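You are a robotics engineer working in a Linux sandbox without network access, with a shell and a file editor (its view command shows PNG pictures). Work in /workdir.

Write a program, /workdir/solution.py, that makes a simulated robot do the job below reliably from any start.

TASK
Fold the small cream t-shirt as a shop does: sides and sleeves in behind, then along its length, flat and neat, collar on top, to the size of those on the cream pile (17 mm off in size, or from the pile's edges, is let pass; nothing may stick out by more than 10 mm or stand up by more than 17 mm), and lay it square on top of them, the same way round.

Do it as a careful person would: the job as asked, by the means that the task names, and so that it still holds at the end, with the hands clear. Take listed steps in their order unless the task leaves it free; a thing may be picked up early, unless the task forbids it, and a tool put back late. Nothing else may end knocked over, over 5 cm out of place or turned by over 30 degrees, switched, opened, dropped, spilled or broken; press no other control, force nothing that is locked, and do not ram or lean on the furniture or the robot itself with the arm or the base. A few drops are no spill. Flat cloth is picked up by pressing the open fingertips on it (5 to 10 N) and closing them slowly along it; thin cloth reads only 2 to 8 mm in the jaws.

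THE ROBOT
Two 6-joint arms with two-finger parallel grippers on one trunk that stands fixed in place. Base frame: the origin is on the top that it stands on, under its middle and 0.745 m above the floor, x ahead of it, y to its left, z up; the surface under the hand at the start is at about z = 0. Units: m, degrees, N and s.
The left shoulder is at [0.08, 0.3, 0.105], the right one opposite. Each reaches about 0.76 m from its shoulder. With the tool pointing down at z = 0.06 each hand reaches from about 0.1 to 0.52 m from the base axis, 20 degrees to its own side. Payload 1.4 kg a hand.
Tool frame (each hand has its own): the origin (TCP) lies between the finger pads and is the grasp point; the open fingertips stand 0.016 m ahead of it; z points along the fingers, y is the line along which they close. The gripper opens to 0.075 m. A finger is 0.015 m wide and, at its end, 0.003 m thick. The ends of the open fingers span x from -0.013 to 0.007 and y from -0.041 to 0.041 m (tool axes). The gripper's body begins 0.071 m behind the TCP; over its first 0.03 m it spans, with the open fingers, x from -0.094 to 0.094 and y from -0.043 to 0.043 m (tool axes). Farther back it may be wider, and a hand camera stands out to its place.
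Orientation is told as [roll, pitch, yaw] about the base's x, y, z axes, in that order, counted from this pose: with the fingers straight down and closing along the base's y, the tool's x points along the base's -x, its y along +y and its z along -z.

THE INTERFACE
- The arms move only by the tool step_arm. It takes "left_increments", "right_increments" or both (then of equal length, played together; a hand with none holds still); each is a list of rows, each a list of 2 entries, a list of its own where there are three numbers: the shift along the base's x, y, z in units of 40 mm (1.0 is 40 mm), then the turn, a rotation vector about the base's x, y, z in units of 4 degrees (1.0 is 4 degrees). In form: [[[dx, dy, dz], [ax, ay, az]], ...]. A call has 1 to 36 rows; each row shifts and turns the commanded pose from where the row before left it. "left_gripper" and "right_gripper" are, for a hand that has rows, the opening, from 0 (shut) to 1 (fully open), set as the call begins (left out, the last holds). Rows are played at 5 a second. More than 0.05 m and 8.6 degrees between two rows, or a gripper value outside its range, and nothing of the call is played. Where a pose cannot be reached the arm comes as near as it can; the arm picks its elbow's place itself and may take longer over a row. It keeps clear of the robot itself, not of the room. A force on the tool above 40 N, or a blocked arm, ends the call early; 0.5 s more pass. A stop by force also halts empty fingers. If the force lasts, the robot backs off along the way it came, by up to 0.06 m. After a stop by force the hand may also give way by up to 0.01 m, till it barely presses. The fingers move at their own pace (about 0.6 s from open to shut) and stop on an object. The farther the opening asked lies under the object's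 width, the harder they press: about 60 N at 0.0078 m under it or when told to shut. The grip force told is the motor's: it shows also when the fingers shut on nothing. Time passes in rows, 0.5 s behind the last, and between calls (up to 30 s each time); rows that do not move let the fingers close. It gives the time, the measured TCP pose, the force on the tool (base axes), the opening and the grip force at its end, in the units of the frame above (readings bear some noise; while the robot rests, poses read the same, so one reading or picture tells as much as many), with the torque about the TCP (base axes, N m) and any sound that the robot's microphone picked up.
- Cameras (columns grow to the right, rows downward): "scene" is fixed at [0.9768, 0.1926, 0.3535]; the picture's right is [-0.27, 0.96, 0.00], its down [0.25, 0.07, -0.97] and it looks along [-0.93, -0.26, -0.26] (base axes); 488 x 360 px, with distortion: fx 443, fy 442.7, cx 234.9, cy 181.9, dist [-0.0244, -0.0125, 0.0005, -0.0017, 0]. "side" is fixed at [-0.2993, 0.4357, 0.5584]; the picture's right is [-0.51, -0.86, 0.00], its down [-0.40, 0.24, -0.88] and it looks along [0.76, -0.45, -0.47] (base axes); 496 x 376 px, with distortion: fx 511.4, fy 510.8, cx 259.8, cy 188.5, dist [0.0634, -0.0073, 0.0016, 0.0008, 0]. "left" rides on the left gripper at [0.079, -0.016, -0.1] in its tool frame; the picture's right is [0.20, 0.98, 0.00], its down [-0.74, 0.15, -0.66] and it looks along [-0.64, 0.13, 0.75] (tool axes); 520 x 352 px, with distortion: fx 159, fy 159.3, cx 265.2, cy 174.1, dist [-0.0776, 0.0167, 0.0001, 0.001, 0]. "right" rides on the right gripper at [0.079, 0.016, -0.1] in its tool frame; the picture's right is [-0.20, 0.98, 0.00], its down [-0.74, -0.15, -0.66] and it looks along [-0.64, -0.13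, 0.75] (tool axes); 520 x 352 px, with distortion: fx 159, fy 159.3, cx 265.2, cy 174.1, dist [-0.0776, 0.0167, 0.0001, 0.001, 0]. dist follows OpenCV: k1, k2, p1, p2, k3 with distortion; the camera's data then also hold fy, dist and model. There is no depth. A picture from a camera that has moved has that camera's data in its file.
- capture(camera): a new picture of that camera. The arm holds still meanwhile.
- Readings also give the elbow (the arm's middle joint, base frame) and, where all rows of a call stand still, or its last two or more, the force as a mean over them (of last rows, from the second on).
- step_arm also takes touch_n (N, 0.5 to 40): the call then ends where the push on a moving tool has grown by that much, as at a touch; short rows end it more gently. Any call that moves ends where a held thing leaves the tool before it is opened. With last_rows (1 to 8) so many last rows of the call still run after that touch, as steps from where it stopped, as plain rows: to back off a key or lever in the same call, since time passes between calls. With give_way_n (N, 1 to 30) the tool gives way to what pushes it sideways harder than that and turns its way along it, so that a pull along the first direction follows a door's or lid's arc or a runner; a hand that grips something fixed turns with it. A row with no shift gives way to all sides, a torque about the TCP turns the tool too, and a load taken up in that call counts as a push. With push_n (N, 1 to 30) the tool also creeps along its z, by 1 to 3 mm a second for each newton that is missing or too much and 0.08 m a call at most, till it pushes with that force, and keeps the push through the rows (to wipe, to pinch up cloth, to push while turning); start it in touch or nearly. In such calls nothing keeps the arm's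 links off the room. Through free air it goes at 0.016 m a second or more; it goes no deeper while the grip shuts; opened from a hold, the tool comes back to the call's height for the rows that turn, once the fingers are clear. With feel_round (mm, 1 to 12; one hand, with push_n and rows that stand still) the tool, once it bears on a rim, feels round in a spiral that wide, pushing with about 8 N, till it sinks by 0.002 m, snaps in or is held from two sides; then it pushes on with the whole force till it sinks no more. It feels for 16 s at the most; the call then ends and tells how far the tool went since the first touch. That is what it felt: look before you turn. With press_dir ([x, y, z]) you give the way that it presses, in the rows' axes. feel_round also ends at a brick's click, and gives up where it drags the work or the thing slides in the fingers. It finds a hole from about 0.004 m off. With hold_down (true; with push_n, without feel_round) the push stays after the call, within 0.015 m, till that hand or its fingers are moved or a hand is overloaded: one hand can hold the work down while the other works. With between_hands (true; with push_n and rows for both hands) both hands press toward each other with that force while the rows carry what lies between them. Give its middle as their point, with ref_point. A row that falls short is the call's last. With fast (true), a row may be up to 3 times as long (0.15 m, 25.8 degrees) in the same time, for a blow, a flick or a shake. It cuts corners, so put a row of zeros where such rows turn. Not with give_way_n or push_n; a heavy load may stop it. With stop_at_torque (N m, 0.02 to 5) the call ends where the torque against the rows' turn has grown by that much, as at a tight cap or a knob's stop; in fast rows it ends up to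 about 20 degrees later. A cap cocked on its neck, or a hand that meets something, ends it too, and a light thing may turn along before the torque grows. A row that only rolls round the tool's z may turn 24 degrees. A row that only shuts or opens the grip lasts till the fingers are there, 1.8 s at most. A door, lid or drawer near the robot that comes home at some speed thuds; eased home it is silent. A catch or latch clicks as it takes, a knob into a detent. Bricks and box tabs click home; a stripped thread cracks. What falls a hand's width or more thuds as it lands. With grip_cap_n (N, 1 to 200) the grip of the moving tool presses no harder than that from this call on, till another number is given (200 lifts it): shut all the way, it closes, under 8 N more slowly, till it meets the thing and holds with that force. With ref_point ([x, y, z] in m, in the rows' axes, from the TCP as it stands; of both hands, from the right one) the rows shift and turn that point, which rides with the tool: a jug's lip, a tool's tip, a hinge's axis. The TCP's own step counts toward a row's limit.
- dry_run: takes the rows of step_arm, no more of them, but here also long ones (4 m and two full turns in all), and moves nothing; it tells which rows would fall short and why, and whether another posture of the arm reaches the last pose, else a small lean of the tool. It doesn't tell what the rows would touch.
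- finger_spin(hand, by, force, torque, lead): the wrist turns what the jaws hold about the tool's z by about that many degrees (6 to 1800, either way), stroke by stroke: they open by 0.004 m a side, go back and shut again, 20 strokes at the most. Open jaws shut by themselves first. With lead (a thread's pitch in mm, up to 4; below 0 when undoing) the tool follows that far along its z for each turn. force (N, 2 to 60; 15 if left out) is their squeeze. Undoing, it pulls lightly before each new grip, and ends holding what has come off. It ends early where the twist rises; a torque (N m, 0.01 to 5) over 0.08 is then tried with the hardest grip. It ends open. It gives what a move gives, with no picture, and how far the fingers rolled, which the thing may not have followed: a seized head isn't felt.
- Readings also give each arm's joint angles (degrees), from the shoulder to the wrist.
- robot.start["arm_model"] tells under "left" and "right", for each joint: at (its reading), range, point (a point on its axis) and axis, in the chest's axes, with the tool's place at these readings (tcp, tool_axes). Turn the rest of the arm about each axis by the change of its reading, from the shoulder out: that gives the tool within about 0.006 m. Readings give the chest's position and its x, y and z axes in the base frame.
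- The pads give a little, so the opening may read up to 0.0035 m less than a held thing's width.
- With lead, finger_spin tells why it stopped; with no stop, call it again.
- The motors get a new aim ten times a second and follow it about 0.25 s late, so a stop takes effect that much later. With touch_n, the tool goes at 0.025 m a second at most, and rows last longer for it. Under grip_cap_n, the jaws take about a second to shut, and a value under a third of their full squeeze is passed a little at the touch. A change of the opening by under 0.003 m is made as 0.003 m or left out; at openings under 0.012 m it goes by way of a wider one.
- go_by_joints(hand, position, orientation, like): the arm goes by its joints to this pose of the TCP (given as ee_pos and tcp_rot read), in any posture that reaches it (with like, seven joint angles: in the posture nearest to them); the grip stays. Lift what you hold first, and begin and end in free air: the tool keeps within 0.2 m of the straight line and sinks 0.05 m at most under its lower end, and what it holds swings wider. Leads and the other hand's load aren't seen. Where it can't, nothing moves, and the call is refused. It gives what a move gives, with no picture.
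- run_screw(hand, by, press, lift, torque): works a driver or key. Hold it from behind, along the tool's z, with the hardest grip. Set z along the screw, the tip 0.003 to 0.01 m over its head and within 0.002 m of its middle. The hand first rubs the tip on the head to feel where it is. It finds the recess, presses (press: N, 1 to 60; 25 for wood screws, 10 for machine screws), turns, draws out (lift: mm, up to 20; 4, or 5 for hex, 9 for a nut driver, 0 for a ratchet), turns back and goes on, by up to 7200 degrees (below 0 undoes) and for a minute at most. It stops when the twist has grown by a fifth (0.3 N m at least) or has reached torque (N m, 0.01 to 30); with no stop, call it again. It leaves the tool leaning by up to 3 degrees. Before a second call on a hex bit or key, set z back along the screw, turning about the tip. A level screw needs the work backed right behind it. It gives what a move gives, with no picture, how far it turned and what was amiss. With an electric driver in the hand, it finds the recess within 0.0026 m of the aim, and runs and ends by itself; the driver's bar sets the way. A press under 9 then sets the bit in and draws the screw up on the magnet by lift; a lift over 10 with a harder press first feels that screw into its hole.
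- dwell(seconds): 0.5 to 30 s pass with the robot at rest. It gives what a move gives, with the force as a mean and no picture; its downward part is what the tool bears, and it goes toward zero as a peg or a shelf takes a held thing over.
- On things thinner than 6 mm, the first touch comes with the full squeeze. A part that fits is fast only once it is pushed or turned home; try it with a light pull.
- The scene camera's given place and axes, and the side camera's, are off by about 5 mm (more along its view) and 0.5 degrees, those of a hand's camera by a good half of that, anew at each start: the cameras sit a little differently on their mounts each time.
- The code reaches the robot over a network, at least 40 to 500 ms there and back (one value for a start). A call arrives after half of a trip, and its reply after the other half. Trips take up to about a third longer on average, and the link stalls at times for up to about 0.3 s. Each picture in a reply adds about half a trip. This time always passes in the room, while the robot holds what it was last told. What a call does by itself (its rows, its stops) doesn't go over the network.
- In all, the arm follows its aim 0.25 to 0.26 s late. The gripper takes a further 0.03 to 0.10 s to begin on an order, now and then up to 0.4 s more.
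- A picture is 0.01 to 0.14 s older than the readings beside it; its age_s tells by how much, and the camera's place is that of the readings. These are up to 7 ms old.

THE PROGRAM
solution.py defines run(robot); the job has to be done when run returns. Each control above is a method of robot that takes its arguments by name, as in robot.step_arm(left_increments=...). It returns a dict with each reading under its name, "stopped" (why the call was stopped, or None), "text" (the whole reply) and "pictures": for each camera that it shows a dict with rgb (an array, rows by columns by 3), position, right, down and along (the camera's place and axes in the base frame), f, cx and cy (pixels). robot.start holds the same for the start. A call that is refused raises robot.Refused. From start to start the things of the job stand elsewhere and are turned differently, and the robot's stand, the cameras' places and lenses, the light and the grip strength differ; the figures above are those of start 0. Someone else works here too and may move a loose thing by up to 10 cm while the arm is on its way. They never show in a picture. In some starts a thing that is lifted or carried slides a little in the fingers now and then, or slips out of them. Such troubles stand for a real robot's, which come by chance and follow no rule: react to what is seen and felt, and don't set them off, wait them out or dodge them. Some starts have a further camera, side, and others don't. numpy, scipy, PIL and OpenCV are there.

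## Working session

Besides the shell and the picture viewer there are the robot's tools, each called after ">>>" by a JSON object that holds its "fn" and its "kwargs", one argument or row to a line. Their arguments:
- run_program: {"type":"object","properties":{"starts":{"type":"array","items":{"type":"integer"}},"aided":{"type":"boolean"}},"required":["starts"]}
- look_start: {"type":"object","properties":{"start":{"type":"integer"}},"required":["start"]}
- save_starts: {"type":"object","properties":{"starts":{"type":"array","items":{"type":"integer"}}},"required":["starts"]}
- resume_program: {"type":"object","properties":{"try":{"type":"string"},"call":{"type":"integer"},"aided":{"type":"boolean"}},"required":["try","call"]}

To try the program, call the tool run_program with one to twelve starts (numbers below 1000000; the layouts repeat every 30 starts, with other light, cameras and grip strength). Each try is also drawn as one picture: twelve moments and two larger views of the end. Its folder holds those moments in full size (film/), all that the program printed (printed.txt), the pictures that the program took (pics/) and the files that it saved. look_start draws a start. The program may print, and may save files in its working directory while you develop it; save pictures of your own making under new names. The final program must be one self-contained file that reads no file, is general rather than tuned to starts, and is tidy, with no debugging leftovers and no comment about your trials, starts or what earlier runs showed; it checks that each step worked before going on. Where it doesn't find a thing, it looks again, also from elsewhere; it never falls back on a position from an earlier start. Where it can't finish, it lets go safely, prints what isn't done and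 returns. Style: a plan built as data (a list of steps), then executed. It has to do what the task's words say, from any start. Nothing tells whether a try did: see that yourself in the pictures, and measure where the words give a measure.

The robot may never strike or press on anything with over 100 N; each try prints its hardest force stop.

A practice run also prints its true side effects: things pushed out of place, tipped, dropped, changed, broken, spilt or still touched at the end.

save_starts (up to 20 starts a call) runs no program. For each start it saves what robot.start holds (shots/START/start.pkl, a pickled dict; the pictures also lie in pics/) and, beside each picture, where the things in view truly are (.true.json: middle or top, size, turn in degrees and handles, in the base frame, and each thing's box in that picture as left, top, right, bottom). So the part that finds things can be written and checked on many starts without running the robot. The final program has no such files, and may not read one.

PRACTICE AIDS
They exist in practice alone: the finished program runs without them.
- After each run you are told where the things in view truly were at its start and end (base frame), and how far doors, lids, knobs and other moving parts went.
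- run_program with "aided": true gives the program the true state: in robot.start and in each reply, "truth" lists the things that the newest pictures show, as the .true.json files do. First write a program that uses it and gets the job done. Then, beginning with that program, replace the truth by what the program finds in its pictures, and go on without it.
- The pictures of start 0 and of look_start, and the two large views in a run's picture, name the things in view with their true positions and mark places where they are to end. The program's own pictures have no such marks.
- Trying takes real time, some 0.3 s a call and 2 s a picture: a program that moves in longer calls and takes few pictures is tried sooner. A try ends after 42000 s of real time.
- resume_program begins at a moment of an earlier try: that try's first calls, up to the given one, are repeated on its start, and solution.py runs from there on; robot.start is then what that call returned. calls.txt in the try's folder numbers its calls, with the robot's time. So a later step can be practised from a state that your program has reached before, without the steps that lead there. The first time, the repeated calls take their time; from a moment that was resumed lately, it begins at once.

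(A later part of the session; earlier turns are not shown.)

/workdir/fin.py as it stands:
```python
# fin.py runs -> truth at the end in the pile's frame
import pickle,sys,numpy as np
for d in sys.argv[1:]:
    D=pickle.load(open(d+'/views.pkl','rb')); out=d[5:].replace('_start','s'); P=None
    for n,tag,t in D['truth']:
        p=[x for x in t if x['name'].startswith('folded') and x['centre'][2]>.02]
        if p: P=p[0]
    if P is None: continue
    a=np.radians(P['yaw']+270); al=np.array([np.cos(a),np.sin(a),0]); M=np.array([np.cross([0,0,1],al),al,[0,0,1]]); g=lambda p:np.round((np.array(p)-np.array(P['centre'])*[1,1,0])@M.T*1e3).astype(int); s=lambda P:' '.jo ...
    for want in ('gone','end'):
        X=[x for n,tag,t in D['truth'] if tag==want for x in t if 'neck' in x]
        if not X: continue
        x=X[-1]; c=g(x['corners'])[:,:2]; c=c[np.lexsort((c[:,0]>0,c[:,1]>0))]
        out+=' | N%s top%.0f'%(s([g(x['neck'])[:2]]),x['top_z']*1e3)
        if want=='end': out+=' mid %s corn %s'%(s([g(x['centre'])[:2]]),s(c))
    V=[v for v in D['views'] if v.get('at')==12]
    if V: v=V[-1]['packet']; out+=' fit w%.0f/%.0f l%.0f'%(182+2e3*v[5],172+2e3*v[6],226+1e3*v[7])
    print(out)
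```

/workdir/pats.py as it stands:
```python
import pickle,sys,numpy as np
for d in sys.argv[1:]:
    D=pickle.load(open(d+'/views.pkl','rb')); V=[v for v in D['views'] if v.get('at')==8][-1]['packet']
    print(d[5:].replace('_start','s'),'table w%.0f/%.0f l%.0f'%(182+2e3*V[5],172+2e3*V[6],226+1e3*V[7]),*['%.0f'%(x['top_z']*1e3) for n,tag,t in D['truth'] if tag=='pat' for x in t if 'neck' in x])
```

>>> {"fn": "run_program", "kwargs": {
  "starts": [210,212,222,225,230,239,240,242,255],
  "aided": true
}}

```text
start 210: the program ran to its end; ended at 341 s after 249 calls; force stops 0; side effects: none; picture: runs/066_start210/film.png
truly, at the start (base frame, m): small cream t-shirt middle [0.342, 0.164, 0.002], its own corners (two of the hem, then the upper outer ends) [[0.579, 0.005, 0.002], [0.567, 0.338, 0.002], [0.22, 0.412, 0.003], [0.236, -0.092, 0.003]], the middle of its top edge [0.139, 0.157, 0.002], 100% lying open; folded cream t-shirt middle [0.495, -0.275, 0.031], turned 85.0 degrees; folded cream t-shirt middle [0.497, -0.262, 0.01], turned 82.0 degrees; paper offcut middle [0.42, 0.58, 0.015], its own corners [[0.477, 0.545, 0.015], [0.482, 0.605, 0.015], [0.363, 0.615, 0.015], [0.358, 0.555, 0.015]], 100% lying open; blank watercolour sheet middle [0.405, 0.73, 0.015], its own corners [[0.495, 0.675, 0.015], [0.489, 0.794, 0.015], [0.315, 0.785, 0.015], [0.321, 0.666, 0.015]], 100% lying open
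truly, at the end (base frame, m): small cream t-shirt middle [0.502, -0.277, 0.057], its own corners (two of the hem, then the upper outer ends) [[0.448, -0.293, 0.046], [0.455, -0.229, 0.046], [0.428, -0.314, 0.054], [0.444, -0.217, 0.043]], the middle of its top edge [0.382, -0.262, 0.043], 26% lying open; folded cream t-shirt middle [0.495, -0.274, 0.031], turned 85.0 degrees; folded cream t-shirt middle [0.497, -0.261, 0.01], turned 82.0 degrees
truly, parts that move: desk fan vanes turns from 0 (shut) to 180 (open) degrees: 0 at the start, 0 to 0 on the way, 0 at the end
The shirt lies folded on the pile.

start 212: the program ran to its end; ended at 396 s after 243 calls; force stops 0; side effects: none; picture: runs/066_start212/film.png
truly, at the start (base frame, m): small cream t-shirt middle [0.301, 0.078, 0.002], its own corners (two of the hem, then the upper outer ends) [[0.54, -0.078, 0.002], [0.524, 0.255, 0.002], [0.174, 0.324, 0.003], [0.198, -0.18, 0.003]], the middle of its top edge [0.098, 0.068, 0.002], 100% lying open; folded cream t-shirt middle [0.336, -0.307, 0.031], turned 69.0 degrees; folded cream t-shirt middle [0.342, -0.303, 0.01], turned 67.0 degrees; paper offcut middle [0.37, 0.53, 0.015], its own corners [[0.427, 0.495, 0.015], [0.432, 0.555, 0.015], [0.313, 0.565, 0.015], [0.308, 0.505, 0.015]], 100% lying open; blank watercolour sheet middle [0.355, 0.68, 0.015], its own corners [[0.445, 0.625, 0.015], [0.439, 0.744, 0.015], [0.265, 0.735, 0.015], [0.271, 0.616, 0.015]], 100% lying open
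truly, at the end (base frame, m): small cream t-shirt middle [0.345, -0.308, 0.058], its own corners (two of the hem, then the upper outer ends) [[0.298, -0.298, 0.049], [0.304, -0.265, 0.043], [0.273, -0.343, 0.048], [0.306, -0.239, 0.046]], the middle of its top edge [0.238, -0.272, 0.043], 25% lying open; folded cream t-shirt middle [0.337, -0.307, 0.031], turned 70.0 degrees; folded cream t-shirt middle [0.342, -0.302, 0.01], turned 67.0 degrees
The shirt lies folded on the pile.

start 222: the program ran to its end; ended at 323 s after 234 calls; force stops 0; side effects: none; picture: runs/066_start222/film.png
truly, at the start (base frame, m): small cream t-shirt middle [0.319, 0.065, 0.002], its own corners (two of the hem, then the upper outer ends) [[0.552, -0.1, 0.002], [0.549, 0.233, 0.002], [0.202, 0.316, 0.003], [0.206, -0.188, 0.003]], the middle of its top edge [0.116, 0.064, 0.002], 100% lying open; folded cream t-shirt middle [0.375, -0.373, 0.031], turned 98.0 degrees; folded cream t-shirt middle [0.373, -0.37, 0.01], turned 96.0 degrees; paper offcut middle [0.37, 0.53, 0.015], its own corners [[0.427, 0.495, 0.015], [0.432, 0.555, 0.015], [0.313, 0.565, 0.015], [0.308, 0.505, 0.015]], 100% lying open; blank watercolour sheet middle [0.355, 0.68, 0.015], its own corners [[0.445, 0.625, 0.015], [0.439, 0.744, 0.015], [0.265, 0.735, 0.015], [0.271, 0.616, 0.015]], 100% lying open
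truly, at the end (base frame, m): small cream t-shirt middle [0.385, -0.371, 0.056], its own corners (two of the hem, then the upper outer ends) [[0.341, -0.391, 0.054], [0.33, -0.363, 0.051], [0.351, -0.407, 0.063], [0.313, -0.329, 0.046]], the middle of its top edge [0.274, -0.399, 0.043], 26% lying open; folded cream t-shirt middle [0.376, -0.373, 0.031], turned 99.0 degrees; folded cream t-shirt middle [0.373, -0.37, 0.01], turned 96.0 degrees
The shirt lies folded on the pile.

start 225: the program ran to its end; ended at 334 s after 232 calls; force stops 0; side effects: none; picture: runs/066_start225/film.png
truly, at the start (base frame, m): small cream t-shirt middle [0.297, 0.062, 0.002], its own corners (two of the hem, then the upper outer ends) [[0.529, -0.103, 0.002], [0.528, 0.23, 0.002], [0.181, 0.314, 0.003], [0.184, -0.191, 0.003]], the middle of its top edge [0.094, 0.061, 0.002], 100% lying open; folded cream t-shirt middle [0.403, -0.365, 0.031], turned 84.0 degrees; folded cream t-shirt middle [0.406, -0.351, 0.01], turned 81.0 degrees; paper offcut middle [0.37, 0.53, 0.015], its own corners [[0.427, 0.495, 0.015], [0.432, 0.555, 0.015], [0.313, 0.565, 0.015], [0.308, 0.505, 0.015]], 100% lying open; blank watercolour sheet middle [0.355, 0.68, 0.015], its own corners [[0.445, 0.625, 0.015], [0.439, 0.744, 0.015], [0.265, 0.735, 0.015], [0.271, 0.616, 0.015]], 100% lying open
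truly, at the end (base frame, m): small cream t-shirt middle [0.404, -0.362, 0.058], its own corners (two of the hem, then the upper outer ends) [[0.334, -0.377, 0.047], [0.361, -0.313, 0.046], [0.333, -0.406, 0.064], [0.352, -0.304, 0.046]], the middle of its top edge [0.297, -0.352, 0.043], 24% lying open; folded cream t-shirt middle [0.404, -0.365, 0.031], turned 84.0 degrees; folded cream t-shirt middle [0.406, -0.351, 0.01], turned 81.0 degrees
The shirt lies folded on the pile.

start 230: the program ran to its end; ended at 374 s after 258 calls; force stops 0; side effects: none; picture: runs/066_start230/film.png
truly, at the start (base frame, m): small cream t-shirt middle [0.318, 0.12, 0.002], its own corners (two of the hem, then the upper outer ends) [[0.559, -0.033, 0.002], [0.539, 0.299, 0.002], [0.189, 0.365, 0.003], [0.218, -0.139, 0.003]], the middle of its top edge [0.115, 0.108, 0.002], 100% lying open; folded cream t-shirt middle [0.466, -0.206, 0.031], turned 74.0 degrees; folded cream t-shirt middle [0.471, -0.198, 0.01], turned 71.0 degrees; paper offcut middle [0.42, 0.58, 0.015], its own corners [[0.477, 0.545, 0.015], [0.482, 0.605, 0.015], [0.363, 0.615, 0.015], [0.358, 0.555, 0.015]], 100% lying open; blank watercolour sheet middle [0.405, 0.73, 0.015], its own corners [[0.495, 0.675, 0.015], [0.489, 0.794, 0.015], [0.315, 0.785, 0.015], [0.321, 0.666, 0.015]], 100% lying open
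truly, at the end (base frame, m): small cream t-shirt middle [0.468, -0.204, 0.058], its own corners (two of the hem, then the upper outer ends) [[0.404, -0.203, 0.047], [0.441, -0.166, 0.055], [0.401, -0.222, 0.058], [0.431, -0.138, 0.054]], the middle of its top edge [0.367, -0.178, 0.043], 24% lying open; folded cream t-shirt middle [0.467, -0.205, 0.031], turned 75.0 degrees; folded cream t-shirt middle [0.472, -0.197, 0.01], turned 72.0 degrees
The shirt lies folded on the pile.

start 239: the program ran to its end; ended at 349 s after 250 calls; force stops 0; side effects: none; picture: runs/066_start239/film.png
truly, at the start (base frame, m): small cream t-shirt middle [0.317, 0.123, 0.002], its own corners (two of the hem, then the upper outer ends) [[0.563, -0.021, 0.002], [0.532, 0.31, 0.002], [0.18, 0.364, 0.003], [0.226, -0.138, 0.003]], the middle of its top edge [0.115, 0.105, 0.002], 100% lying open; folded cream t-shirt middle [0.471, -0.245, 0.031], turned 66.0 degrees; folded cream t-shirt middle [0.477, -0.243, 0.01], turned 63.0 degrees; paper offcut middle [0.42, 0.58, 0.015], its own corners [[0.477, 0.545, 0.015], [0.482, 0.605, 0.015], [0.363, 0.615, 0.015], [0.358, 0.555, 0.015]], 100% lying open; blank watercolour sheet middle [0.405, 0.73, 0.015], its own corners [[0.495, 0.675, 0.015], [0.489, 0.794, 0.015], [0.315, 0.785, 0.015], [0.321, 0.666, 0.015]], 100% lying open
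truly, at the end (base frame, m): small cream t-shirt middle [0.48, -0.249, 0.059], its own corners (two of the hem, then the upper outer ends) [[0.445, -0.254, 0.058], [0.449, -0.212, 0.044], [0.417, -0.266, 0.05], [0.454, -0.183, 0.047]], the middle of its top edge [0.379, -0.208, 0.043], 25% lying open; folded cream t-shirt middle [0.471, -0.245, 0.031], turned 66.0 degrees; folded cream t-shirt middle [0.477, -0.243, 0.01], turned 63.0 degrees
Not done as asked: the shirt lies 19 mm off the pile's edges.

start 240: the program ran to its end; ended at 309 s after 237 calls; force stops 0; side effects: none; picture: runs/066_start240/film.png
truly, at the start (base frame, m): small cream t-shirt middle [0.342, 0.164, 0.002], its own corners (two of the hem, then the upper outer ends) [[0.579, 0.005, 0.002], [0.567, 0.338, 0.002], [0.22, 0.412, 0.003], [0.236, -0.092, 0.003]], the middle of its top edge [0.139, 0.157, 0.002], 100% lying open; folded cream t-shirt middle [0.495, -0.275, 0.031], turned 85.0 degrees; folded cream t-shirt middle [0.497, -0.262, 0.01], turned 82.0 degrees; paper offcut middle [0.42, 0.58, 0.015], its own corners [[0.477, 0.545, 0.015], [0.482, 0.605, 0.015], [0.363, 0.615, 0.015], [0.358, 0.555, 0.015]], 100% lying open; blank watercolour sheet middle [0.405, 0.73, 0.015], its own corners [[0.495, 0.675, 0.015], [0.489, 0.794, 0.015], [0.315, 0.785, 0.015], [0.321, 0.666, 0.015]], 100% lying open
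truly, at the end (base frame, m): small cream t-shirt middle [0.52, -0.278, 0.055], its own corners (two of the hem, then the upper outer ends) [[0.451, -0.31, 0.047], [0.461, -0.231, 0.045], [0.45, -0.301, 0.053], [0.47, -0.223, 0.05]], the middle of its top edge [0.403, -0.259, 0.043], 27% lying open; folded cream t-shirt middle [0.495, -0.273, 0.031], turned 85.0 degrees; folded cream t-shirt middle [0.497, -0.261, 0.01], turned 82.0 degrees
Not done as asked: the shirt lies 17 mm off the pile's edges.

start 242: the program ran to its end; ended at 368 s after 236 calls; force stops 0; side effects: none; picture: runs/066_start242/film.png
truly, at the start (base frame, m): small cream t-shirt middle [0.301, 0.078, 0.002], its own corners (two of the hem, then the upper outer ends) [[0.54, -0.078, 0.002], [0.524, 0.255, 0.002], [0.174, 0.324, 0.003], [0.198, -0.18, 0.003]], the middle of its top edge [0.098, 0.068, 0.002], 100% lying open; folded cream t-shirt middle [0.336, -0.307, 0.031], turned 69.0 degrees; folded cream t-shirt middle [0.342, -0.303, 0.01], turned 67.0 degrees; paper offcut middle [0.37, 0.53, 0.015], its own corners [[0.427, 0.495, 0.015], [0.432, 0.555, 0.015], [0.313, 0.565, 0.015], [0.308, 0.505, 0.015]], 100% lying open; blank watercolour sheet middle [0.355, 0.68, 0.015], its own corners [[0.445, 0.625, 0.015], [0.439, 0.744, 0.015], [0.265, 0.735, 0.015], [0.271, 0.616, 0.015]], 100% lying open
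truly, at the end (base frame, m): small cream t-shirt middle [0.352, -0.307, 0.056], its own corners (two of the hem, then the upper outer ends) [[0.301, -0.307, 0.047], [0.319, -0.261, 0.05], [0.307, -0.296, 0.053], [0.314, -0.232, 0.047]], the middle of its top edge [0.244, -0.268, 0.043], 27% lying open; folded cream t-shirt middle [0.337, -0.306, 0.031], turned 69.0 degrees; folded cream t-shirt middle [0.342, -0.302, 0.01], turned 66.0 degrees
The shirt lies folded on the pile.

start 255: the program ran to its end; ended at 331 s after 238 calls; force stops 0; side effects: none; picture: runs/066_start255/film.png
truly, at the start (base frame, m): small cream t-shirt middle [0.297, 0.062, 0.002], its own corners (two of the hem, then the upper outer ends) [[0.529, -0.103, 0.002], [0.528, 0.23, 0.002], [0.181, 0.314, 0.003], [0.184, -0.191, 0.003]], the middle of its top edge [0.094, 0.061, 0.002], 100% lying open; folded cream t-shirt middle [0.403, -0.365, 0.031], turned 84.0 degrees; folded cream t-shirt middle [0.406, -0.351, 0.01], turned 81.0 degrees; paper offcut middle [0.37, 0.53, 0.015], its own corners [[0.427, 0.495, 0.015], [0.432, 0.555, 0.015], [0.313, 0.565, 0.015], [0.308, 0.505, 0.015]], 100% lying open; blank watercolour sheet middle [0.355, 0.68, 0.015], its own corners [[0.445, 0.625, 0.015], [0.439, 0.744, 0.015], [0.265, 0.735, 0.015], [0.271, 0.616, 0.015]], 100% lying open
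truly, at the end (base frame, m): small cream t-shirt middle [0.417, -0.367, 0.057], its own corners (two of the hem, then the upper outer ends) [[0.355, -0.372, 0.048], [0.368, -0.328, 0.044], [0.341, -0.397, 0.059], [0.368, -0.3, 0.043]], the middle of its top edge [0.304, -0.351, 0.043], 26% lying open; folded cream t-shirt middle [0.404, -0.365, 0.031], turned 84.0 degrees; folded cream t-shirt middle [0.406, -0.351, 0.01], turned 81.0 degrees
The shirt lies folded on the pile.
```

```bash
cd /workdir && export OMP_NUM_THREADS=1 OPENBLAS_NUM_THREADS=1 && python fin.py runs/066_* && python pats.py runs/066_* && python top.py v/t.jpg 3 480 066s210 066s212 066s222 066s225 066s230 066s239 066s240 066s242 066s255
```

```text
066s210 | N8,-120 top103 | N2,-114 top90 mid -2,7 corn -79,-109 91,-98 -85,84 78,93 fit w193/172 l225
066s212 | N2,-103 top100 | N-1,-105 top84 mid 2,8 corn -98,-82 87,-99 -78,85 83,90 fit w194/168 l217
066s222 | N-9,-104 top105 | N-10,-105 top78 mid 1,9 corn -99,-80 85,-100 -88,92 82,107 fit w185/164 l220
066s225 | N1,-106 top104 | N2,-108 top88 mid 3,0 corn -88,-92 99,-84 -80,79 81,84 fit w196/168 l214
066s230 | N3,-100 top101 | N0,-104 top84 mid 1,1 corn -98,-87 89,-96 -80,77 82,74 fit w197/175 l213
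066s239 | N1,-102 top97 | N-4,-99 top86 mid 0,10 corn -100,-80 87,-91 -80,89 79,87 fit w194/172 l210
066s240 | N4,-106 top102 | N6,-93 top76 mid -3,25 corn -94,-86 98,-75 -97,111 83,117 fit w191/180 l222
066s242 | N4,-102 top97 | N2,-100 top79 mid 4,14 corn -88,-89 104,-78 -77,109 88,96 fit w194/170 l219
066s255 | N3,-105 top105 | N3,-101 top80 mid -1,13 corn -95,-83 102,-83 -92,96 68,108 fit w194/166 l220
066s210 table w188/166 l244 100 89 90 87 90 95 95 90
066s212 table w186/162 l241 101 85 85 85 85 85 84 84
066s222 table w189/163 l230 104 80 79 78 78 78 78 78
066s225 table w195/162 l229 103 91 92 86 88 88 88 88
066s230 table w190/169 l232 100 89 90 83 84 84 84 84
066s239 table w188/170 l245 97 88 85 86 86 86 86 86
066s240 table w187/178 l235 99 83 81 81 81 77 77 76
066s242 table w193/168 l233 96 81 81 80 79 79 79 79
066s255 table w194/163 l236 103 84 84 81 80 80 81 80
```

View /workdir/v/t.jpg

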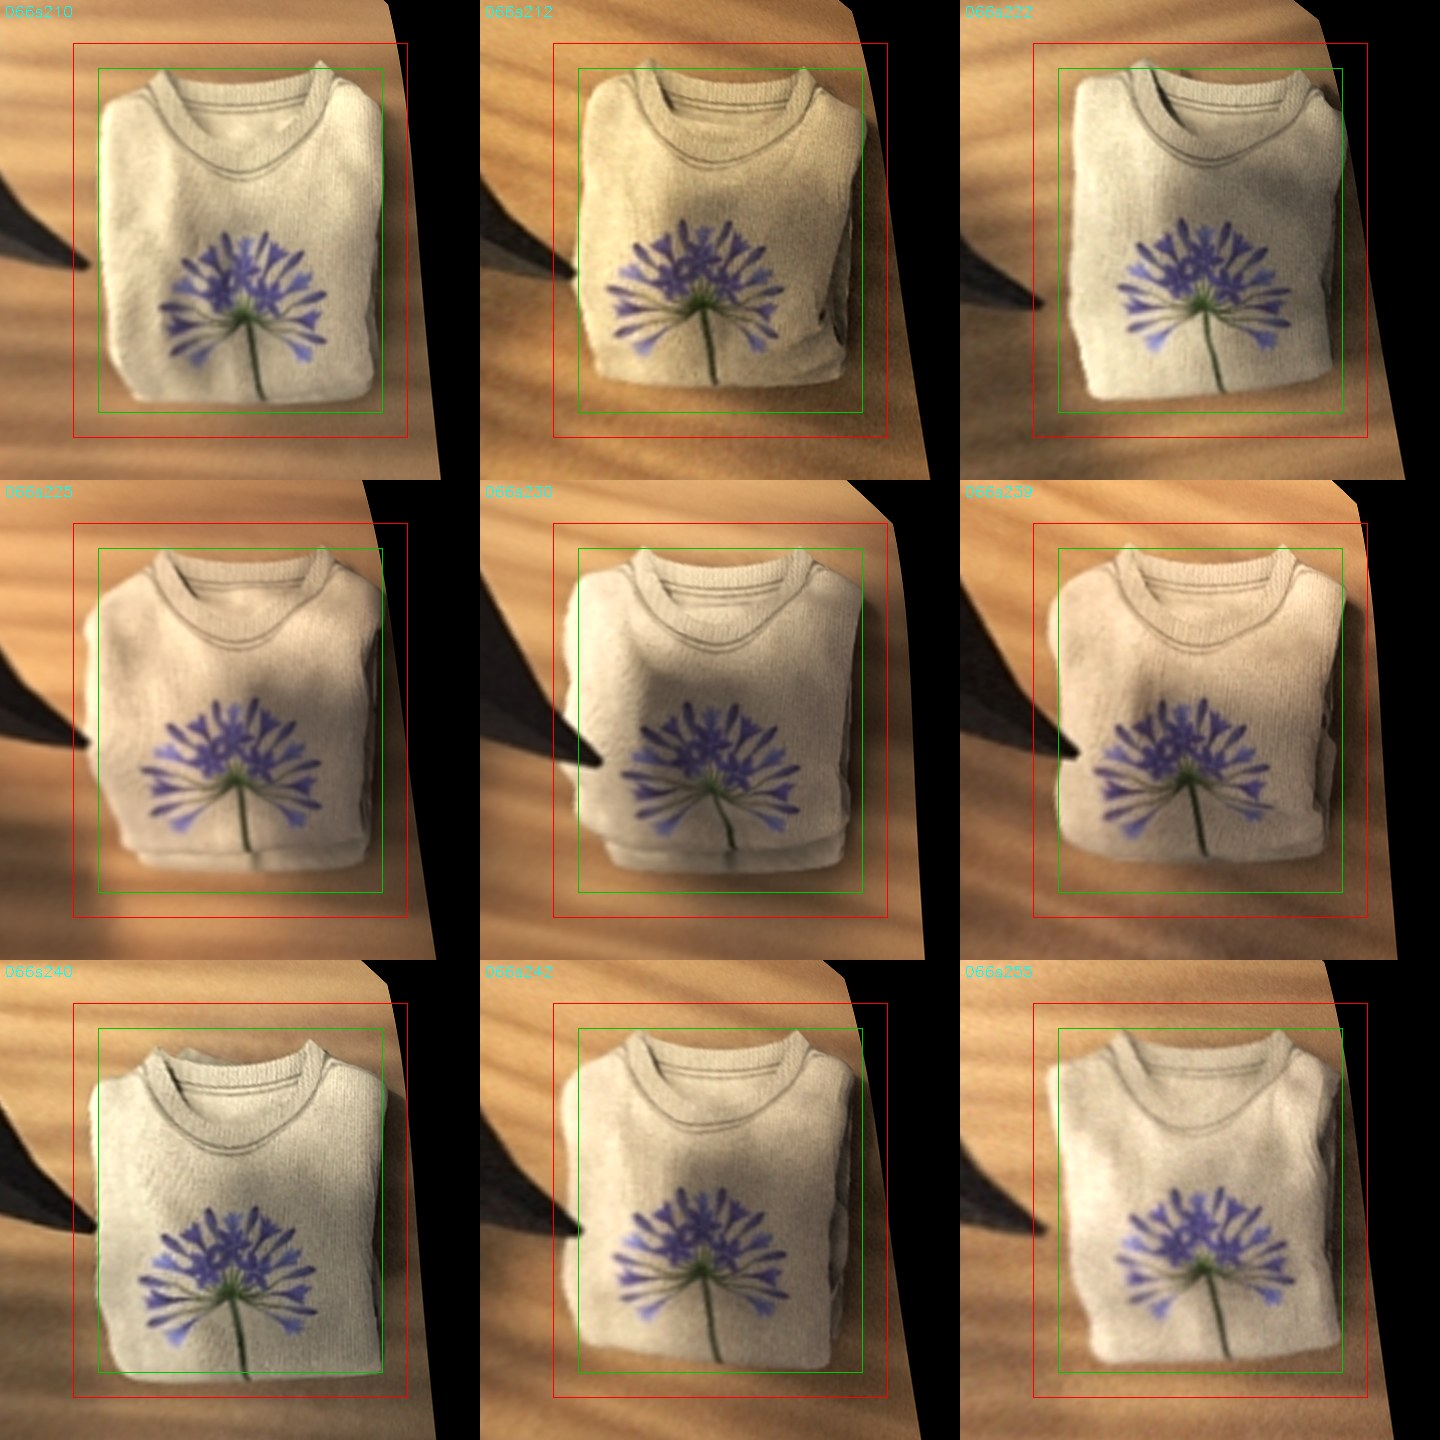

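```bash
cd /workdir && export OMP_NUM_THREADS=1 OPENBLAS_NUM_THREADS=1 && cat strip.sh; cat hang3.py hang4.py; ls runs/066_start242 | grep -E "held|gone|end|grip"; python hang4.py runs/066_* runs/065_start181 runs/065_start19[0179]
```

```text
#!/bin/bash
# strip.sh cols specs... : crops cut down to their middle rows
c=$1; shift; python crop.py v/t.jpg $c 420 "$@"; python -c "
import cv2,numpy as np
im=cv2.imread('v/t.jpg'); cv2.imwrite('v/t.jpg',np.vstack([np.vstack([im[r:r+20],im[r+90:r+340]]) for r in range(0,len(im),420)]))"
import pickle,sys,numpy as np
np.set_printoptions(precision=0,suppress=True,linewidth=220)
for d in sys.argv[1:]:
    D=pickle.load(open(d+'/views.pkl','rb')); pl=max([x for x in D['start']['truth'] if 'folded' in x['name']],key=lambda x:x['centre'][2])
    a=np.radians(pl['yaw']+270); al=np.array([np.cos(a),np.sin(a),0]); M=np.array([np.cross([0,0,1],al),al,[0,0,1]]); c=np.array(pl['centre'])*[1,1,0]; f=lambda p:np.round((np.array(p)-c)@M.T*1e3).astype(int)
    go=False; last=-9; print(d[5:]); s=lambda P:' '.join(','.join(map(str,p)) for p in P)
    for n,tag,t in D['truth']:
        X=[x for x in t if 'neck' in x]; go|=tag=='grip' or 'ALL' in __import__('os').environ
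        if not go or not X or n==last+1 or tag=='grip': continue
        last=n; x=X[0]; C=f(x['corners']); C=C[np.argsort(C[:,1])]; C=np.vstack([C[:2][np.argsort(C[:2,0])],C[2:][np.argsort(C[2:,0])]])
        print('  ',n,'neck',s([f(x['neck'])]),'corn',s(C),'hem',s(f(x['own_corners'][:2])),'top %.0f'%(x['top_z']*1e3))
# hang4.py runs -> grip place on the packet; neck and fold relative to the hands at each held snapshot
import pickle,sys,re,numpy as np
exec(''.join(open('/workdir/src/%s.py'%n).read() for n in ('p1','p2','p3')),globals())
for d in sys.argv[1:]:
    D=pickle.load(open(d+'/views.pkl','rb'))
    try: S=pickle.load(open(d+'/job11.pkl','rb'))
    except: continue
    W=World([Arm(D['start'],s) for s in SIDES]); W.adopt(S['mean']); A=[W.true_arm(s) for s in SIDES]; C=D['calls']; L=[]; st=0; P=W.pile
    for l in open(d+'/log.txt'):
        if l.startswith('=='): st=int(l.split()[1])
        if re.match(r't\d+ w',l): L.append((st,l))
    num=lambda l,k,n:np.array(re.findall(r'-?\d+\.\d*',l.split(k)[1])[:n],float)
    I=[k for k,c in enumerate(C) if L[k][0]==10 and 'path' in c and num(L[k][1],'gap',2).max()<15]
    T=[]; last=-9; go=False; tab=None
    for n,tag,t in D['truth']:
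        X=[x for x in t if 'neck' in x]; go|=tag=='grip'
        if tag=='fold' and X: tab=X[0]
        if not go or tag!='held': continue
        T.append(X[0] if X else None)
    k=len(T)//len(I); T=[([x for x in T[i*k:i*k+k] if x]+[None])[0] for i in range(len(I))]
    out=d[5:].replace('_start','s').ljust(8)+('near' if P.along[0]>0 else 'far ')
    if tab:
        tips=num(L[I[0]-2][1],'tips',6).reshape(2,3)/1e3; out+=' grip%.0f'%(np.linalg.norm((tips.mean(0)-tab['neck'])[:2])*1e3)
    out+=' gap%.0f,%.0f'%tuple(num(L[I[2]][1],'gap',2))
    Z=[]
    for i,x in zip(I,T):
        if x is None: continue
        m=num(L[i][1],'tips',6).reshape(2,3).mean(0)/1e3; Cn=np.array(x['corners']); F=Cn[np.argsort(Cn@P.along)[2:]].mean(0); f=lambda p:'%.0f,%.0f'%((np.array(p)-m)@P.along*1e3,(p[2]-m[2])*1e3)
        R=[A[h].chain(C[i]['q1'][h])[1] for h in (0,1)]
        Z.append(' |N%s F%s'%(f(x['neck']),f(F))+(' y%s z%s'%(','.join('%.0f'%(57*r[:,1]@P.along*np.sign(r[2,1])) for r in R),','.join('%.0f'%(57*r[:,2]@P.along) for r in R)) if i==I[2] else ''))
    print(out+''.join([Z[1],Z[2],Z[-1]]))
s071_grip_left.jpg
s072_grip_right.jpg
s073_held_scene.jpg
s074_held_side.jpg
s075_held_scene.jpg
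s076_held_side.jpg
s078_held_scene.jpg
s079_held_side.jpg
s080_held_scene.jpg
s081_held_side.jpg
s082_held_scene.jpg
s083_held_side.jpg
s084_held_scene.jpg
s085_held_side.jpg
s086_held_scene.jpg
s087_held_side.jpg
s088_gone_scene.jpg
s089_gone_side.jpg
s090_gone_scene.jpg
s091_gone_side.jpg
s102_end_scene.jpg
s103_end_side.jpg
066s210 near grip89 gap8,8 |N-65,-47 F83,-46 |N-63,-49 F79,-51 y4,8 z28,11 |N-95,-28 F93,-17
066s212 near grip92 gap9,8 |N-68,-37 F77,-55 |N-73,-32 F71,-65 y5,8 z27,6 |N-94,-22 F90,-14
066s222 near grip84 gap8,8 |N-80,-28 F67,-59 |N-84,-23 F62,-62 y6,4 z25,13 |N-88,-24 F99,-11
066s225 near grip84 gap9,7 |N-60,-38 F76,-54 |N-58,-42 F69,-58 y6,7 z27,14 |N-88,-25 F92,-17
066s230 near grip88 gap9,8 |N-72,-35 F86,-42 |N-74,-33 F81,-49 y5,11 z28,6 |N-89,-25 F77,-18
066s239 near grip86 gap9,8 |N-54,-48 F88,-54 |N-58,-48 F81,-54 y5,10 z31,5 |N-89,-26 F91,-19
066s240 near grip78 gap8,7 |N-77,-25 F91,-54 |N-73,-30 F88,-57 y5,8 z30,13 |N-79,-22 F111,-11
066s242 near grip83 gap9,8 |N-74,-26 F82,-53 |N-75,-27 F77,-61 y6,9 z28,6 |N-84,-23 F110,-5
066s255 near grip81 gap9,7 |N-65,-36 F86,-62 |N-62,-42 F81,-65 y6,6 z28,15 |N-81,-25 F104,-18
065s181 far  grip101 gap9,9 |N-88,-28 F89,-49 |N-93,-11 F84,-60 y9,10 z-17,-11 |N-99,-20 F111,-4
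065s190 far  grip99 gap8,8 |N-92,-16 F87,-50 |N-96,3 F79,-61 y8,11 z-14,6 |N-95,-19 F105,-2
065s191 far  grip105 gap7,8 |N-90,-30 F75,-45 |N-95,-15 F69,-57 y11,12 z-9,-9 |N-103,-21 F102,-12
065s197 far  grip119 gap8,7 |N-103,-37 F64,-49 |N-108,-17 F60,-54 y11,11 z-11,-16 |N-116,-23 F97,-11
065s199 far  grip102 gap8,6 |N-91,-30 F74,-47 |N-93,-18 F69,-54 y7,8 z-14,-7 |N-104,-12 F86,-13
```

```bash
cd /workdir && export OMP_NUM_THREADS=1 OPENBLAS_NUM_THREADS=1 && cat crop.py; python hang3.py runs/066_start24? runs/066_start255 runs/066_start222 runs/066_start225 runs/065_start181 runs/065_start191; for r in 240 242 255; do ls runs/066_start$r | grep -cE "held_side"; done
```

```text
# crop.py out cols size run:tag:index ...  -> crops around the shirt (truth centre) from the fixed cameras
import sys,glob,pickle,json,cv2,numpy as np
out,cols,size=sys.argv[1],int(sys.argv[2]),int(sys.argv[3]); ims=[]
for spec in sys.argv[4:]:
    run,tag,idx=spec.split(':')[:3]; d='runs/'+run.replace('s','_start'); D=pickle.load(open(d+'/views.pkl','rb'))
    for cam in (spec.split(':')[3:] or ('scene','side')):
        fs=sorted(glob.glob(f'{d}/s*_{tag}_{cam}.jpg'))
        if not fs: continue
        f=fs[int(idx)]; n=int(f.split('/')[-1][1:4]); im=cv2.imread(f)
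        T=[x for m,_,t in D['truth'] if abs(m-n)<=1 for x in t if 'neck' in x]; c=np.array(T[0]['centre']); p=D['cams'][cam]
        l=(c-p['position'])@np.array([p['right'],p['down'],p['along']]).T; u=l[:2]/l[2]*p['f']+[p['cx'],p['cy']]; h=(float(__import__('os').environ.get('H',.17)) if tag in('held','end','gone') else .26)*p['f']/l[2]
        s=size/(2*h); im=cv2.warpAffine(im,np.array([[s,0,size/2-s*u[0]],[0,s,size/2-s*u[1]]]),(size,size),flags=cv2.INTER_CUBIC)
        im=np.clip((im/np.percentile(im,99))**.85*250,0,255).astype(np.uint8); cv2.putText(im,f'{run} {n} {tag}',(4,16),0,.5,(0,255,255),1); ims.append(im)
while len(ims)%cols: ims.append(0*ims[0])
cv2.imwrite(out,np.vstack([np.hstack(ims[i:i+cols]) for i in range(0,len(ims),cols)]),[1,88])
066_start240
   73 neck 316,-54,82 corn 221,-43,97 396,-56,117 238,128,48 419,103,54 hem 279,-7,95 349,-8,106 top 146
   75 neck 103,-143,151 corn 11,-141,182 188,-131,173 3,27,122 185,24,122 hem 63,-98,166 135,-93,168 top 215
   78 neck 19,-70,135 corn -66,-76,176 101,-61,160 -91,89,120 90,93,97 hem -18,-29,159 46,-21,158 top 211
   80 neck 7,-84,85 corn -78,-84,131 92,-74,103 -99,88,62 87,99,53 hem -29,-41,106 38,-37,100 top 157
   82 neck 9,-134,39 corn -80,-134,77 95,-123,58 -97,63,64 85,75,62 hem -30,-93,57 43,-87,53 top 110
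   84 neck 7,-104,43 corn -83,-102,77 92,-93,66 -98,81,53 89,88,57 hem -33,-58,59 38,-56,62 top 114
   86 neck 7,-104,43 corn -85,-99,73 93,-91,57 -98,81,53 88,91,56 hem -34,-55,54 38,-55,51 top 109
   88 neck 6,-105,43 corn -85,-99,74 93,-99,52 -96,83,52 91,90,54 hem -34,-55,54 40,-56,45 top 109
   90 neck 6,-106,43 corn -93,-88,41 94,-99,51 -96,83,51 91,90,54 hem -38,-56,47 40,-56,46 top 102
   92 neck 13,-101,43 corn -87,-94,44 100,-84,52 -99,84,58 84,112,51 hem -34,-50,48 44,-43,45 top 99
   94 neck 3,-95,43 corn -96,-85,44 97,-79,48 -95,108,64 84,114,49 hem -39,-41,47 40,-40,45 top 81
   96 neck 6,-95,43 corn -94,-86,43 99,-78,48 -96,108,64 84,115,48 hem -39,-41,47 41,-40,45 top 81
   98 neck 5,-95,43 corn -94,-86,44 98,-78,48 -95,110,62 84,115,48 hem -39,-41,47 40,-40,45 top 77
   102 neck 8,-93,43 corn -92,-86,44 100,-75,48 -95,111,62 85,117,45 hem -39,-41,47 41,-38,45 top 76
066_start242
   73 neck 319,-15,89 corn 245,31,114 414,-46,107 319,166,82 463,86,67 hem 335,48,110 375,19,115 top 160
   75 neck 75,-154,149 corn -15,-131,183 164,-151,155 0,9,134 163,-6,109 hem 66,-91,164 116,-99,162 top 221
   78 neck 8,-58,138 corn -80,-42,175 94,-53,156 -71,102,109 93,87,98 hem -8,5,148 41,-2,162 top 204
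   80 neck -1,-77,88 corn -88,-58,129 86,-65,92 -82,102,72 86,95,48 hem -16,-16,94 33,-19,97 top 155
   82 neck 7,-122,40 corn -88,-112,70 104,-100,60 -75,81,51 87,74,53 hem -12,-64,55 38,-66,64 top 108
   84 neck 8,-100,43 corn -80,-88,61 63,-111,45 -75,98,74 89,87,50 hem -12,-31,48 37,-34,64 top 105
   86 neck 8,-100,43 corn -80,-88,61 64,-109,42 -75,101,73 89,87,50 hem -12,-31,48 35,-31,61 top 102
   88 neck 6,-102,43 corn -82,-88,62 105,-73,44 -74,100,73 90,89,48 hem -13,-31,47 37,-35,52 top 101
   90 neck 5,-102,43 corn -84,-84,46 93,-86,47 -75,100,73 89,89,49 hem -13,-32,47 35,-35,50 top 97
   92 neck 5,-101,43 corn -83,-83,46 105,-75,41 -76,103,72 87,95,46 hem -12,-32,47 36,-31,50 top 96
   94 neck 3,-100,43 corn -87,-90,49 105,-77,41 -76,107,69 87,95,45 hem -13,-33,47 36,-31,50 top 81
   96 neck 4,-100,43 corn -85,-91,49 105,-77,40 -75,108,69 89,95,53 hem -13,-33,47 37,-32,50 top 79
   98 neck 3,-100,43 corn -87,-89,49 105,-78,41 -76,109,62 89,95,53 hem -13,-33,47 37,-32,50 top 79
   102 neck 3,-100,43 corn -87,-89,49 105,-78,41 -76,109,63 89,96,54 hem -13,-33,47 37,-32,50 top 79
066_start255
   75 neck 361,-5,88 corn 273,35,104 453,-14,118 301,161,63 467,145,63 hem 351,47,103 398,42,111 top 161
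   77 neck 99,-131,142 corn 6,-109,164 192,-125,167 10,15,117 176,25,115 hem 77,-84,153 128,-85,170 top 218
   80 neck 14,-53,118 corn -76,-42,155 103,-50,145 -88,86,110 76,96,80 hem -13,-9,130 38,-9,150 top 205
   82 neck 4,-74,76 corn -85,-55,113 98,-64,97 -94,80,59 73,99,45 hem -22,-31,84 31,-26,98 top 155
   84 neck 6,-122,32 corn -86,-104,63 99,-114,59 -91,66,58 77,72,59 hem -20,-80,43 32,-77,59 top 109
   86 neck 8,-103,43 corn -49,-110,44 99,-85,67 -91,74,54 78,87,46 hem -18,-48,43 32,-47,66 top 110
   88 neck 6,-103,43 corn -51,-109,43 98,-81,58 -91,75,54 78,89,46 hem -17,-48,44 32,-44,58 top 107
   90 neck 4,-103,43 corn -52,-108,43 97,-93,58 -90,76,54 78,90,44 hem -18,-48,44 32,-43,47 top 106
   92 neck 3,-104,43 corn -92,-75,46 100,-93,57 -90,77,55 77,90,44 hem -18,-48,43 31,-43,47 top 105
   94 neck 3,-101,43 corn -92,-76,45 103,-82,49 -91,90,67 72,106,53 hem -17,-45,45 31,-37,44 top 103
   96 neck 2,-101,43 corn -95,-81,45 102,-82,50 -91,96,62 72,106,53 hem -11,-48,49 32,-38,44 top 84
   98 neck 4,-100,43 corn -94,-81,45 103,-82,50 -91,96,62 73,107,52 hem -11,-48,48 33,-39,44 top 80
   100 neck 2,-101,43 corn -95,-82,45 102,-82,50 -92,97,56 72,107,52 hem -12,-47,48 33,-39,44 top 81
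   104 neck 4,-100,43 corn -95,-82,45 102,-82,50 -92,97,56 68,109,52 hem -12,-47,48 33,-39,44 top 80
066_start222
   71 neck 356,134,78 corn 287,136,95 442,126,100 283,270,74 445,288,58 hem 355,194,103 380,185,100 top 155
   73 neck 111,-112,148 corn 57,-123,158 198,-107,164 23,20,118 191,51,116 hem 99,-43,155 131,-53,162 top 221
   76 neck 11,-84,133 corn -40,-97,154 98,-78,147 -78,52,107 88,72,81 hem -4,-14,132 30,-25,144 top 204
   78 neck 3,-117,100 corn -49,-125,118 91,-105,114 -86,41,58 83,68,58 hem -12,-49,88 22,-57,103 top 158
   80 neck -3,-156,46 corn -56,-165,64 84,-148,57 -88,37,54 85,43,48 hem -15,-92,47 20,-100,55 top 113
   82 neck 2,-105,44 corn -52,-111,56 90,-95,57 -86,73,56 84,95,57 hem -10,-39,46 27,-46,54 top 110
   84 neck 0,-103,43 corn -54,-110,53 89,-93,54 -86,73,55 83,97,56 hem -10,-38,46 25,-44,52 top 106
   86 neck -9,-101,43 corn -63,-105,52 80,-106,54 -86,78,55 84,98,56 hem -13,-35,46 22,-42,51 top 106
   88 neck -11,-103,43 corn -67,-106,43 79,-107,53 -86,81,53 84,98,55 hem -13,-36,52 20,-45,51 top 105
   90 neck -10,-102,43 corn -67,-107,43 81,-107,53 -86,83,50 84,105,47 hem -13,-36,53 17,-43,51 top 104
   92 neck -12,-104,43 corn -100,-77,41 78,-106,56 -86,92,53 84,105,47 hem -13,-36,54 16,-43,51 top 79
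   94 neck -11,-103,43 corn -100,-78,41 78,-105,55 -86,92,53 84,106,46 hem -13,-36,54 16,-43,51 top 78
   96 neck -12,-104,43 corn -100,-78,40 83,-100,47 -86,94,49 84,106,46 hem -13,-36,54 16,-43,51 top 78
   100 neck -12,-104,43 corn -100,-78,40 83,-100,48 -86,95,48 84,107,45 hem -13,-36,54 16,-43,51 top 78
066_start225
   71 neck 353,10,82 corn 270,38,103 448,-3,101 300,151,74 463,143,62 hem 351,37,101 404,43,116 top 158
   73 neck 93,-122,139 corn 7,-111,166 190,-119,155 19,4,129 178,21,117 hem 84,-99,157 141,-85,172 top 217
   76 neck 8,-63,118 corn -79,-55,160 103,-60,135 -73,55,117 85,74,87 hem -4,-43,134 51,-26,156 top 203
   78 neck -6,-97,75 corn -84,-83,117 91,-92,78 -80,52,70 80,77,46 hem -16,-76,89 43,-60,97 top 155
   80 neck 3,-127,34 corn -88,-116,69 98,-122,53 -79,37,66 82,57,68 hem -10,-112,49 46,-93,70 top 111
   82 neck 5,-107,43 corn -85,-75,66 99,-81,58 -82,67,50 82,77,54 hem -15,-66,48 46,-45,72 top 114
   84 neck 5,-106,43 corn -86,-72,64 61,-114,41 -82,70,49 82,79,53 hem -17,-65,48 45,-43,64 top 105
   86 neck 2,-106,43 corn -89,-71,63 57,-117,44 -81,72,49 83,79,52 hem -19,-63,48 45,-47,46 top 104
   88 neck 1,-105,43 corn -95,-77,45 57,-117,43 -82,73,49 83,79,52 hem -20,-65,48 44,-47,46 top 104
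   90 neck 1,-106,43 corn -95,-77,45 57,-119,42 -82,73,48 82,84,46 hem -19,-64,47 47,-44,46 top 103
   92 neck 1,-107,43 corn -95,-84,41 98,-82,44 -82,75,45 82,84,47 hem -18,-67,47 47,-46,45 top 92
   94 neck 2,-107,43 corn -88,-91,42 99,-83,44 -82,75,45 81,84,44 hem -19,-67,47 47,-47,46 top 88
   96 neck 2,-107,43 corn -88,-91,42 99,-83,44 -80,80,54 81,84,44 hem -19,-67,47 47,-47,46 top 88
   100 neck 2,-107,43 corn -88,-91,42 99,-83,44 -80,80,54 81,85,43 hem -19,-67,47 47,-47,46 top 88
065_start181
   77 neck 314,-127,98 corn 220,-118,125 384,-132,131 224,43,94 379,56,75 hem 287,-81,113 334,-71,122 top 166
   79 neck 119,-88,143 corn 30,-73,178 191,-90,175 36,87,132 190,91,112 hem 94,-39,156 140,-31,163 top 212
   82 neck 14,-66,151 corn -71,-43,191 84,-58,184 -69,111,114 81,110,91 hem -14,-14,155 31,-4,163 top 212
   84 neck 14,-83,98 corn -72,-64,133 63,-94,120 -77,101,72 78,109,61 hem -17,-31,105 25,-23,117 top 161
   86 neck 16,-129,40 corn -72,-119,80 81,-129,80 -78,69,60 77,84,63 hem -14,-81,57 28,-73,68 top 116
   88 neck 15,-115,43 corn -72,-90,65 83,-107,64 -81,86,65 78,101,55 hem -18,-56,48 28,-51,54 top 102
   90 neck 16,-108,43 corn -71,-84,66 83,-99,66 -82,93,65 77,111,54 hem -17,-49,49 28,-42,55 top 104
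   92 neck 16,-108,43 corn -71,-84,64 89,-101,57 -82,93,65 76,113,52 hem -17,-49,48 33,-43,48 top 103
   94 neck 16,-109,44 corn -81,-88,47 90,-100,60 -83,96,64 76,113,55 hem -17,-50,46 32,-45,49 top 98
   96 neck 14,-110,43 corn -83,-90,47 91,-105,57 -84,96,63 76,115,53 hem -19,-51,46 32,-47,48 top 97
   98 neck 13,-110,43 corn -86,-96,46 89,-104,58 -85,104,59 75,116,53 hem -17,-53,46 33,-47,48 top 77
   100 neck 13,-110,43 corn -86,-97,46 88,-105,58 -84,105,59 76,115,54 hem -17,-53,46 33,-47,48 top 75
   102 neck 13,-111,43 corn -86,-97,45 87,-105,58 -85,107,56 75,116,54 hem -18,-54,46 33,-47,48 top 73
   104 neck 13,-111,43 corn -86,-97,45 87,-105,59 -85,107,56 76,117,47 hem -18,-54,46 33,-47,48 top 73
   108 neck 13,-111,43 corn -86,-97,45 87,-105,59 -84,108,54 76,117,47 hem -18,-54,46 33,-47,48 top 73
065_start191
   75 neck 301,159,94 corn 221,132,126 381,198,108 167,286,93 297,353,81 hem 280,231,112 315,224,116 top 160
   77 neck 95,-7,138 corn 9,-11,167 184,9,148 7,147,130 148,171,116 hem 95,61,156 127,47,164 top 203
   80 neck 10,-47,151 corn -74,-39,182 99,-36,159 -66,112,118 76,121,101 hem 15,20,157 45,6,171 top 209
   82 neck 5,-69,97 corn -79,-63,132 93,-57,105 -77,100,77 69,115,64 hem 10,-3,104 38,-18,121 top 159
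   84 neck 18,-108,44 corn -69,-114,69 103,-93,55 -81,74,43 55,95,66 hem 10,-50,63 43,-63,76 top 107
   86 neck 17,-108,44 corn -70,-113,69 103,-99,49 -81,75,44 68,84,51 hem 10,-51,61 46,-64,69 top 108
   88 neck 12,-100,43 corn -44,-110,43 101,-90,50 -84,91,45 61,117,59 hem 12,-27,56 44,-42,56 top 96
   90 neck 12,-96,43 corn -44,-105,43 100,-84,51 -84,96,45 61,123,58 hem 12,-21,56 44,-37,61 top 99
   92 neck 11,-95,43 corn -44,-104,43 101,-84,50 -84,97,45 61,123,58 hem 13,-21,56 47,-35,46 top 99
   94 neck 11,-95,43 corn -79,-81,45 101,-87,49 -84,99,45 61,123,58 hem 12,-22,57 45,-37,45 top 92
   96 neck 9,-102,43 corn -80,-85,45 99,-98,50 -84,99,45 62,123,59 hem 10,-27,53 47,-42,43 top 91
   98 neck 10,-106,43 corn -80,-95,48 96,-98,54 -84,100,45 72,113,67 hem 14,-30,55 49,-44,44 top 77
   100 neck 10,-106,43 corn -80,-95,48 99,-98,52 -83,101,45 73,114,66 hem 13,-30,54 50,-44,44 top 77
   102 neck 10,-106,43 corn -80,-95,48 99,-98,52 -84,106,55 72,115,66 hem 13,-30,54 50,-44,44 top 76
   104 neck 10,-106,43 corn -80,-95,48 99,-98,52 -84,107,54 61,127,57 hem 13,-30,54 50,-44,44 top 72
   108 neck 10,-106,43 corn -80,-95,48 99,-98,52 -86,111,50 61,127,56 hem 13,-30,54 50,-44,44 top 72
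7
7
7
```

```bash
cd /workdir && ls runs/066_start242 | grep -v '^s[0-9]'; ls runs/066_start242/film; ls runs/066_start242/pics | tail -8; cat runs/066_start242/printed.txt | tail -5; tail -5 runs/066_start242/calls.txt | cut -c1-300; cat top.py; for d in runs/*; do [ -f $d/views.pkl ] || echo $d; done | head
```

```text
calls.txt
film
film.png
job10.pkl
job11.pkl
job3.pkl
job5.pkl
job7.pkl
job9.pkl
log.txt
pics
printed.txt
solution.py
views.pkl
00_0s.png
01_46s.png
02_68s.png
03_107s.png
04_152s.png
05_184s.png
06_231s.png
07_257s.png
08_283s.png
09_340s.png
10_354s.png
11_368s.png
262_left.json
262_left.png
263_right.json
263_right.png
264_scene.json
264_scene.png
265_side.json
265_side.png
The shirt lies folded on the pile.
232 366.2 s step_arm
233 366.5 s capture
234 366.9 s capture
235 367.4 s capture
236 367.8 s capture
# top.py out cols size run ... -> the end, seen from above by the near hand, in the estimated pile frame; also the strip before the last fold with run:strip
import sys,pickle,glob,cv2,numpy as np
exec(''.join(open('/workdir/src/%s.py'%n).read() for n in ('p1','p2')),globals())
def load(run): return pickle.load(open(glob.glob('/workdir/runs/'+run.replace('s','_start')+'')[0]+'/views.pkl','rb'))
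def mk(d):
    v=View(d['pic'],d['side'],d['q'],d['tcp'],d['tool'],d['gap']); v.place,v.axes,v.obstacles=d['place'],d['axes'],d['obstacles']; return v
if __name__=='__main__':
  out,cols,size=sys.argv[1],int(sys.argv[2]),int(sys.argv[3]); ims=[]
  for run in sys.argv[4:]:
    D=load(run.split(':')[0]); V=[d for d in D['views'] if 'step' in d]; V=V[-2:]; P=Pile(); P.values=V[-1]['pile']
    d=min(V,key=lambda d:np.linalg.norm(d['place'][:2]-P.values[:2])); v=mk(d); h=.16
    g=np.stack(np.meshgrid(np.linspace(h,-h,size),np.linspace(-h,h,size)),-1)*[-1,1]; px=v.project(P.lay(g*[-1,1],.052)).astype(np.float32)
    im=cv2.remap(d['pic']['rgb'][:,:,::-1].copy(),px[...,0],px[...,1],cv2.INTER_CUBIC); im=np.clip(im*(240/np.percentile(im,98)),0,255).astype(np.uint8)
    f=lambda p:tuple(np.round((np.array(p)*[-1,1]+h)/(2*h)*size).astype(int).tolist())
    cv2.rectangle(im,f((-.0945,-.1145)),f((.0945,.1145)),(0,200,0),1); cv2.rectangle(im,f((-.1115,-.1315)),f((.1115,.1315)),(0,0,255),1); cv2.putText(im,run,(4,16),0,.5,(255,255,0),1); ims.append(im)
  while len(ims)%cols: ims.append(0*ims[0])
  cv2.imwrite(out,np.vstack([np.hstack(ims[i:i+cols]) for i in range(0,len(ims),cols)]),[1,88])
runs/004_start1
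runs/005_start12
runs/005_start6
runs/006_start13
runs/006_start14
runs/006_start16
runs/006_start24
runs/006_start25
runs/006_start9
runs/007_start12
```

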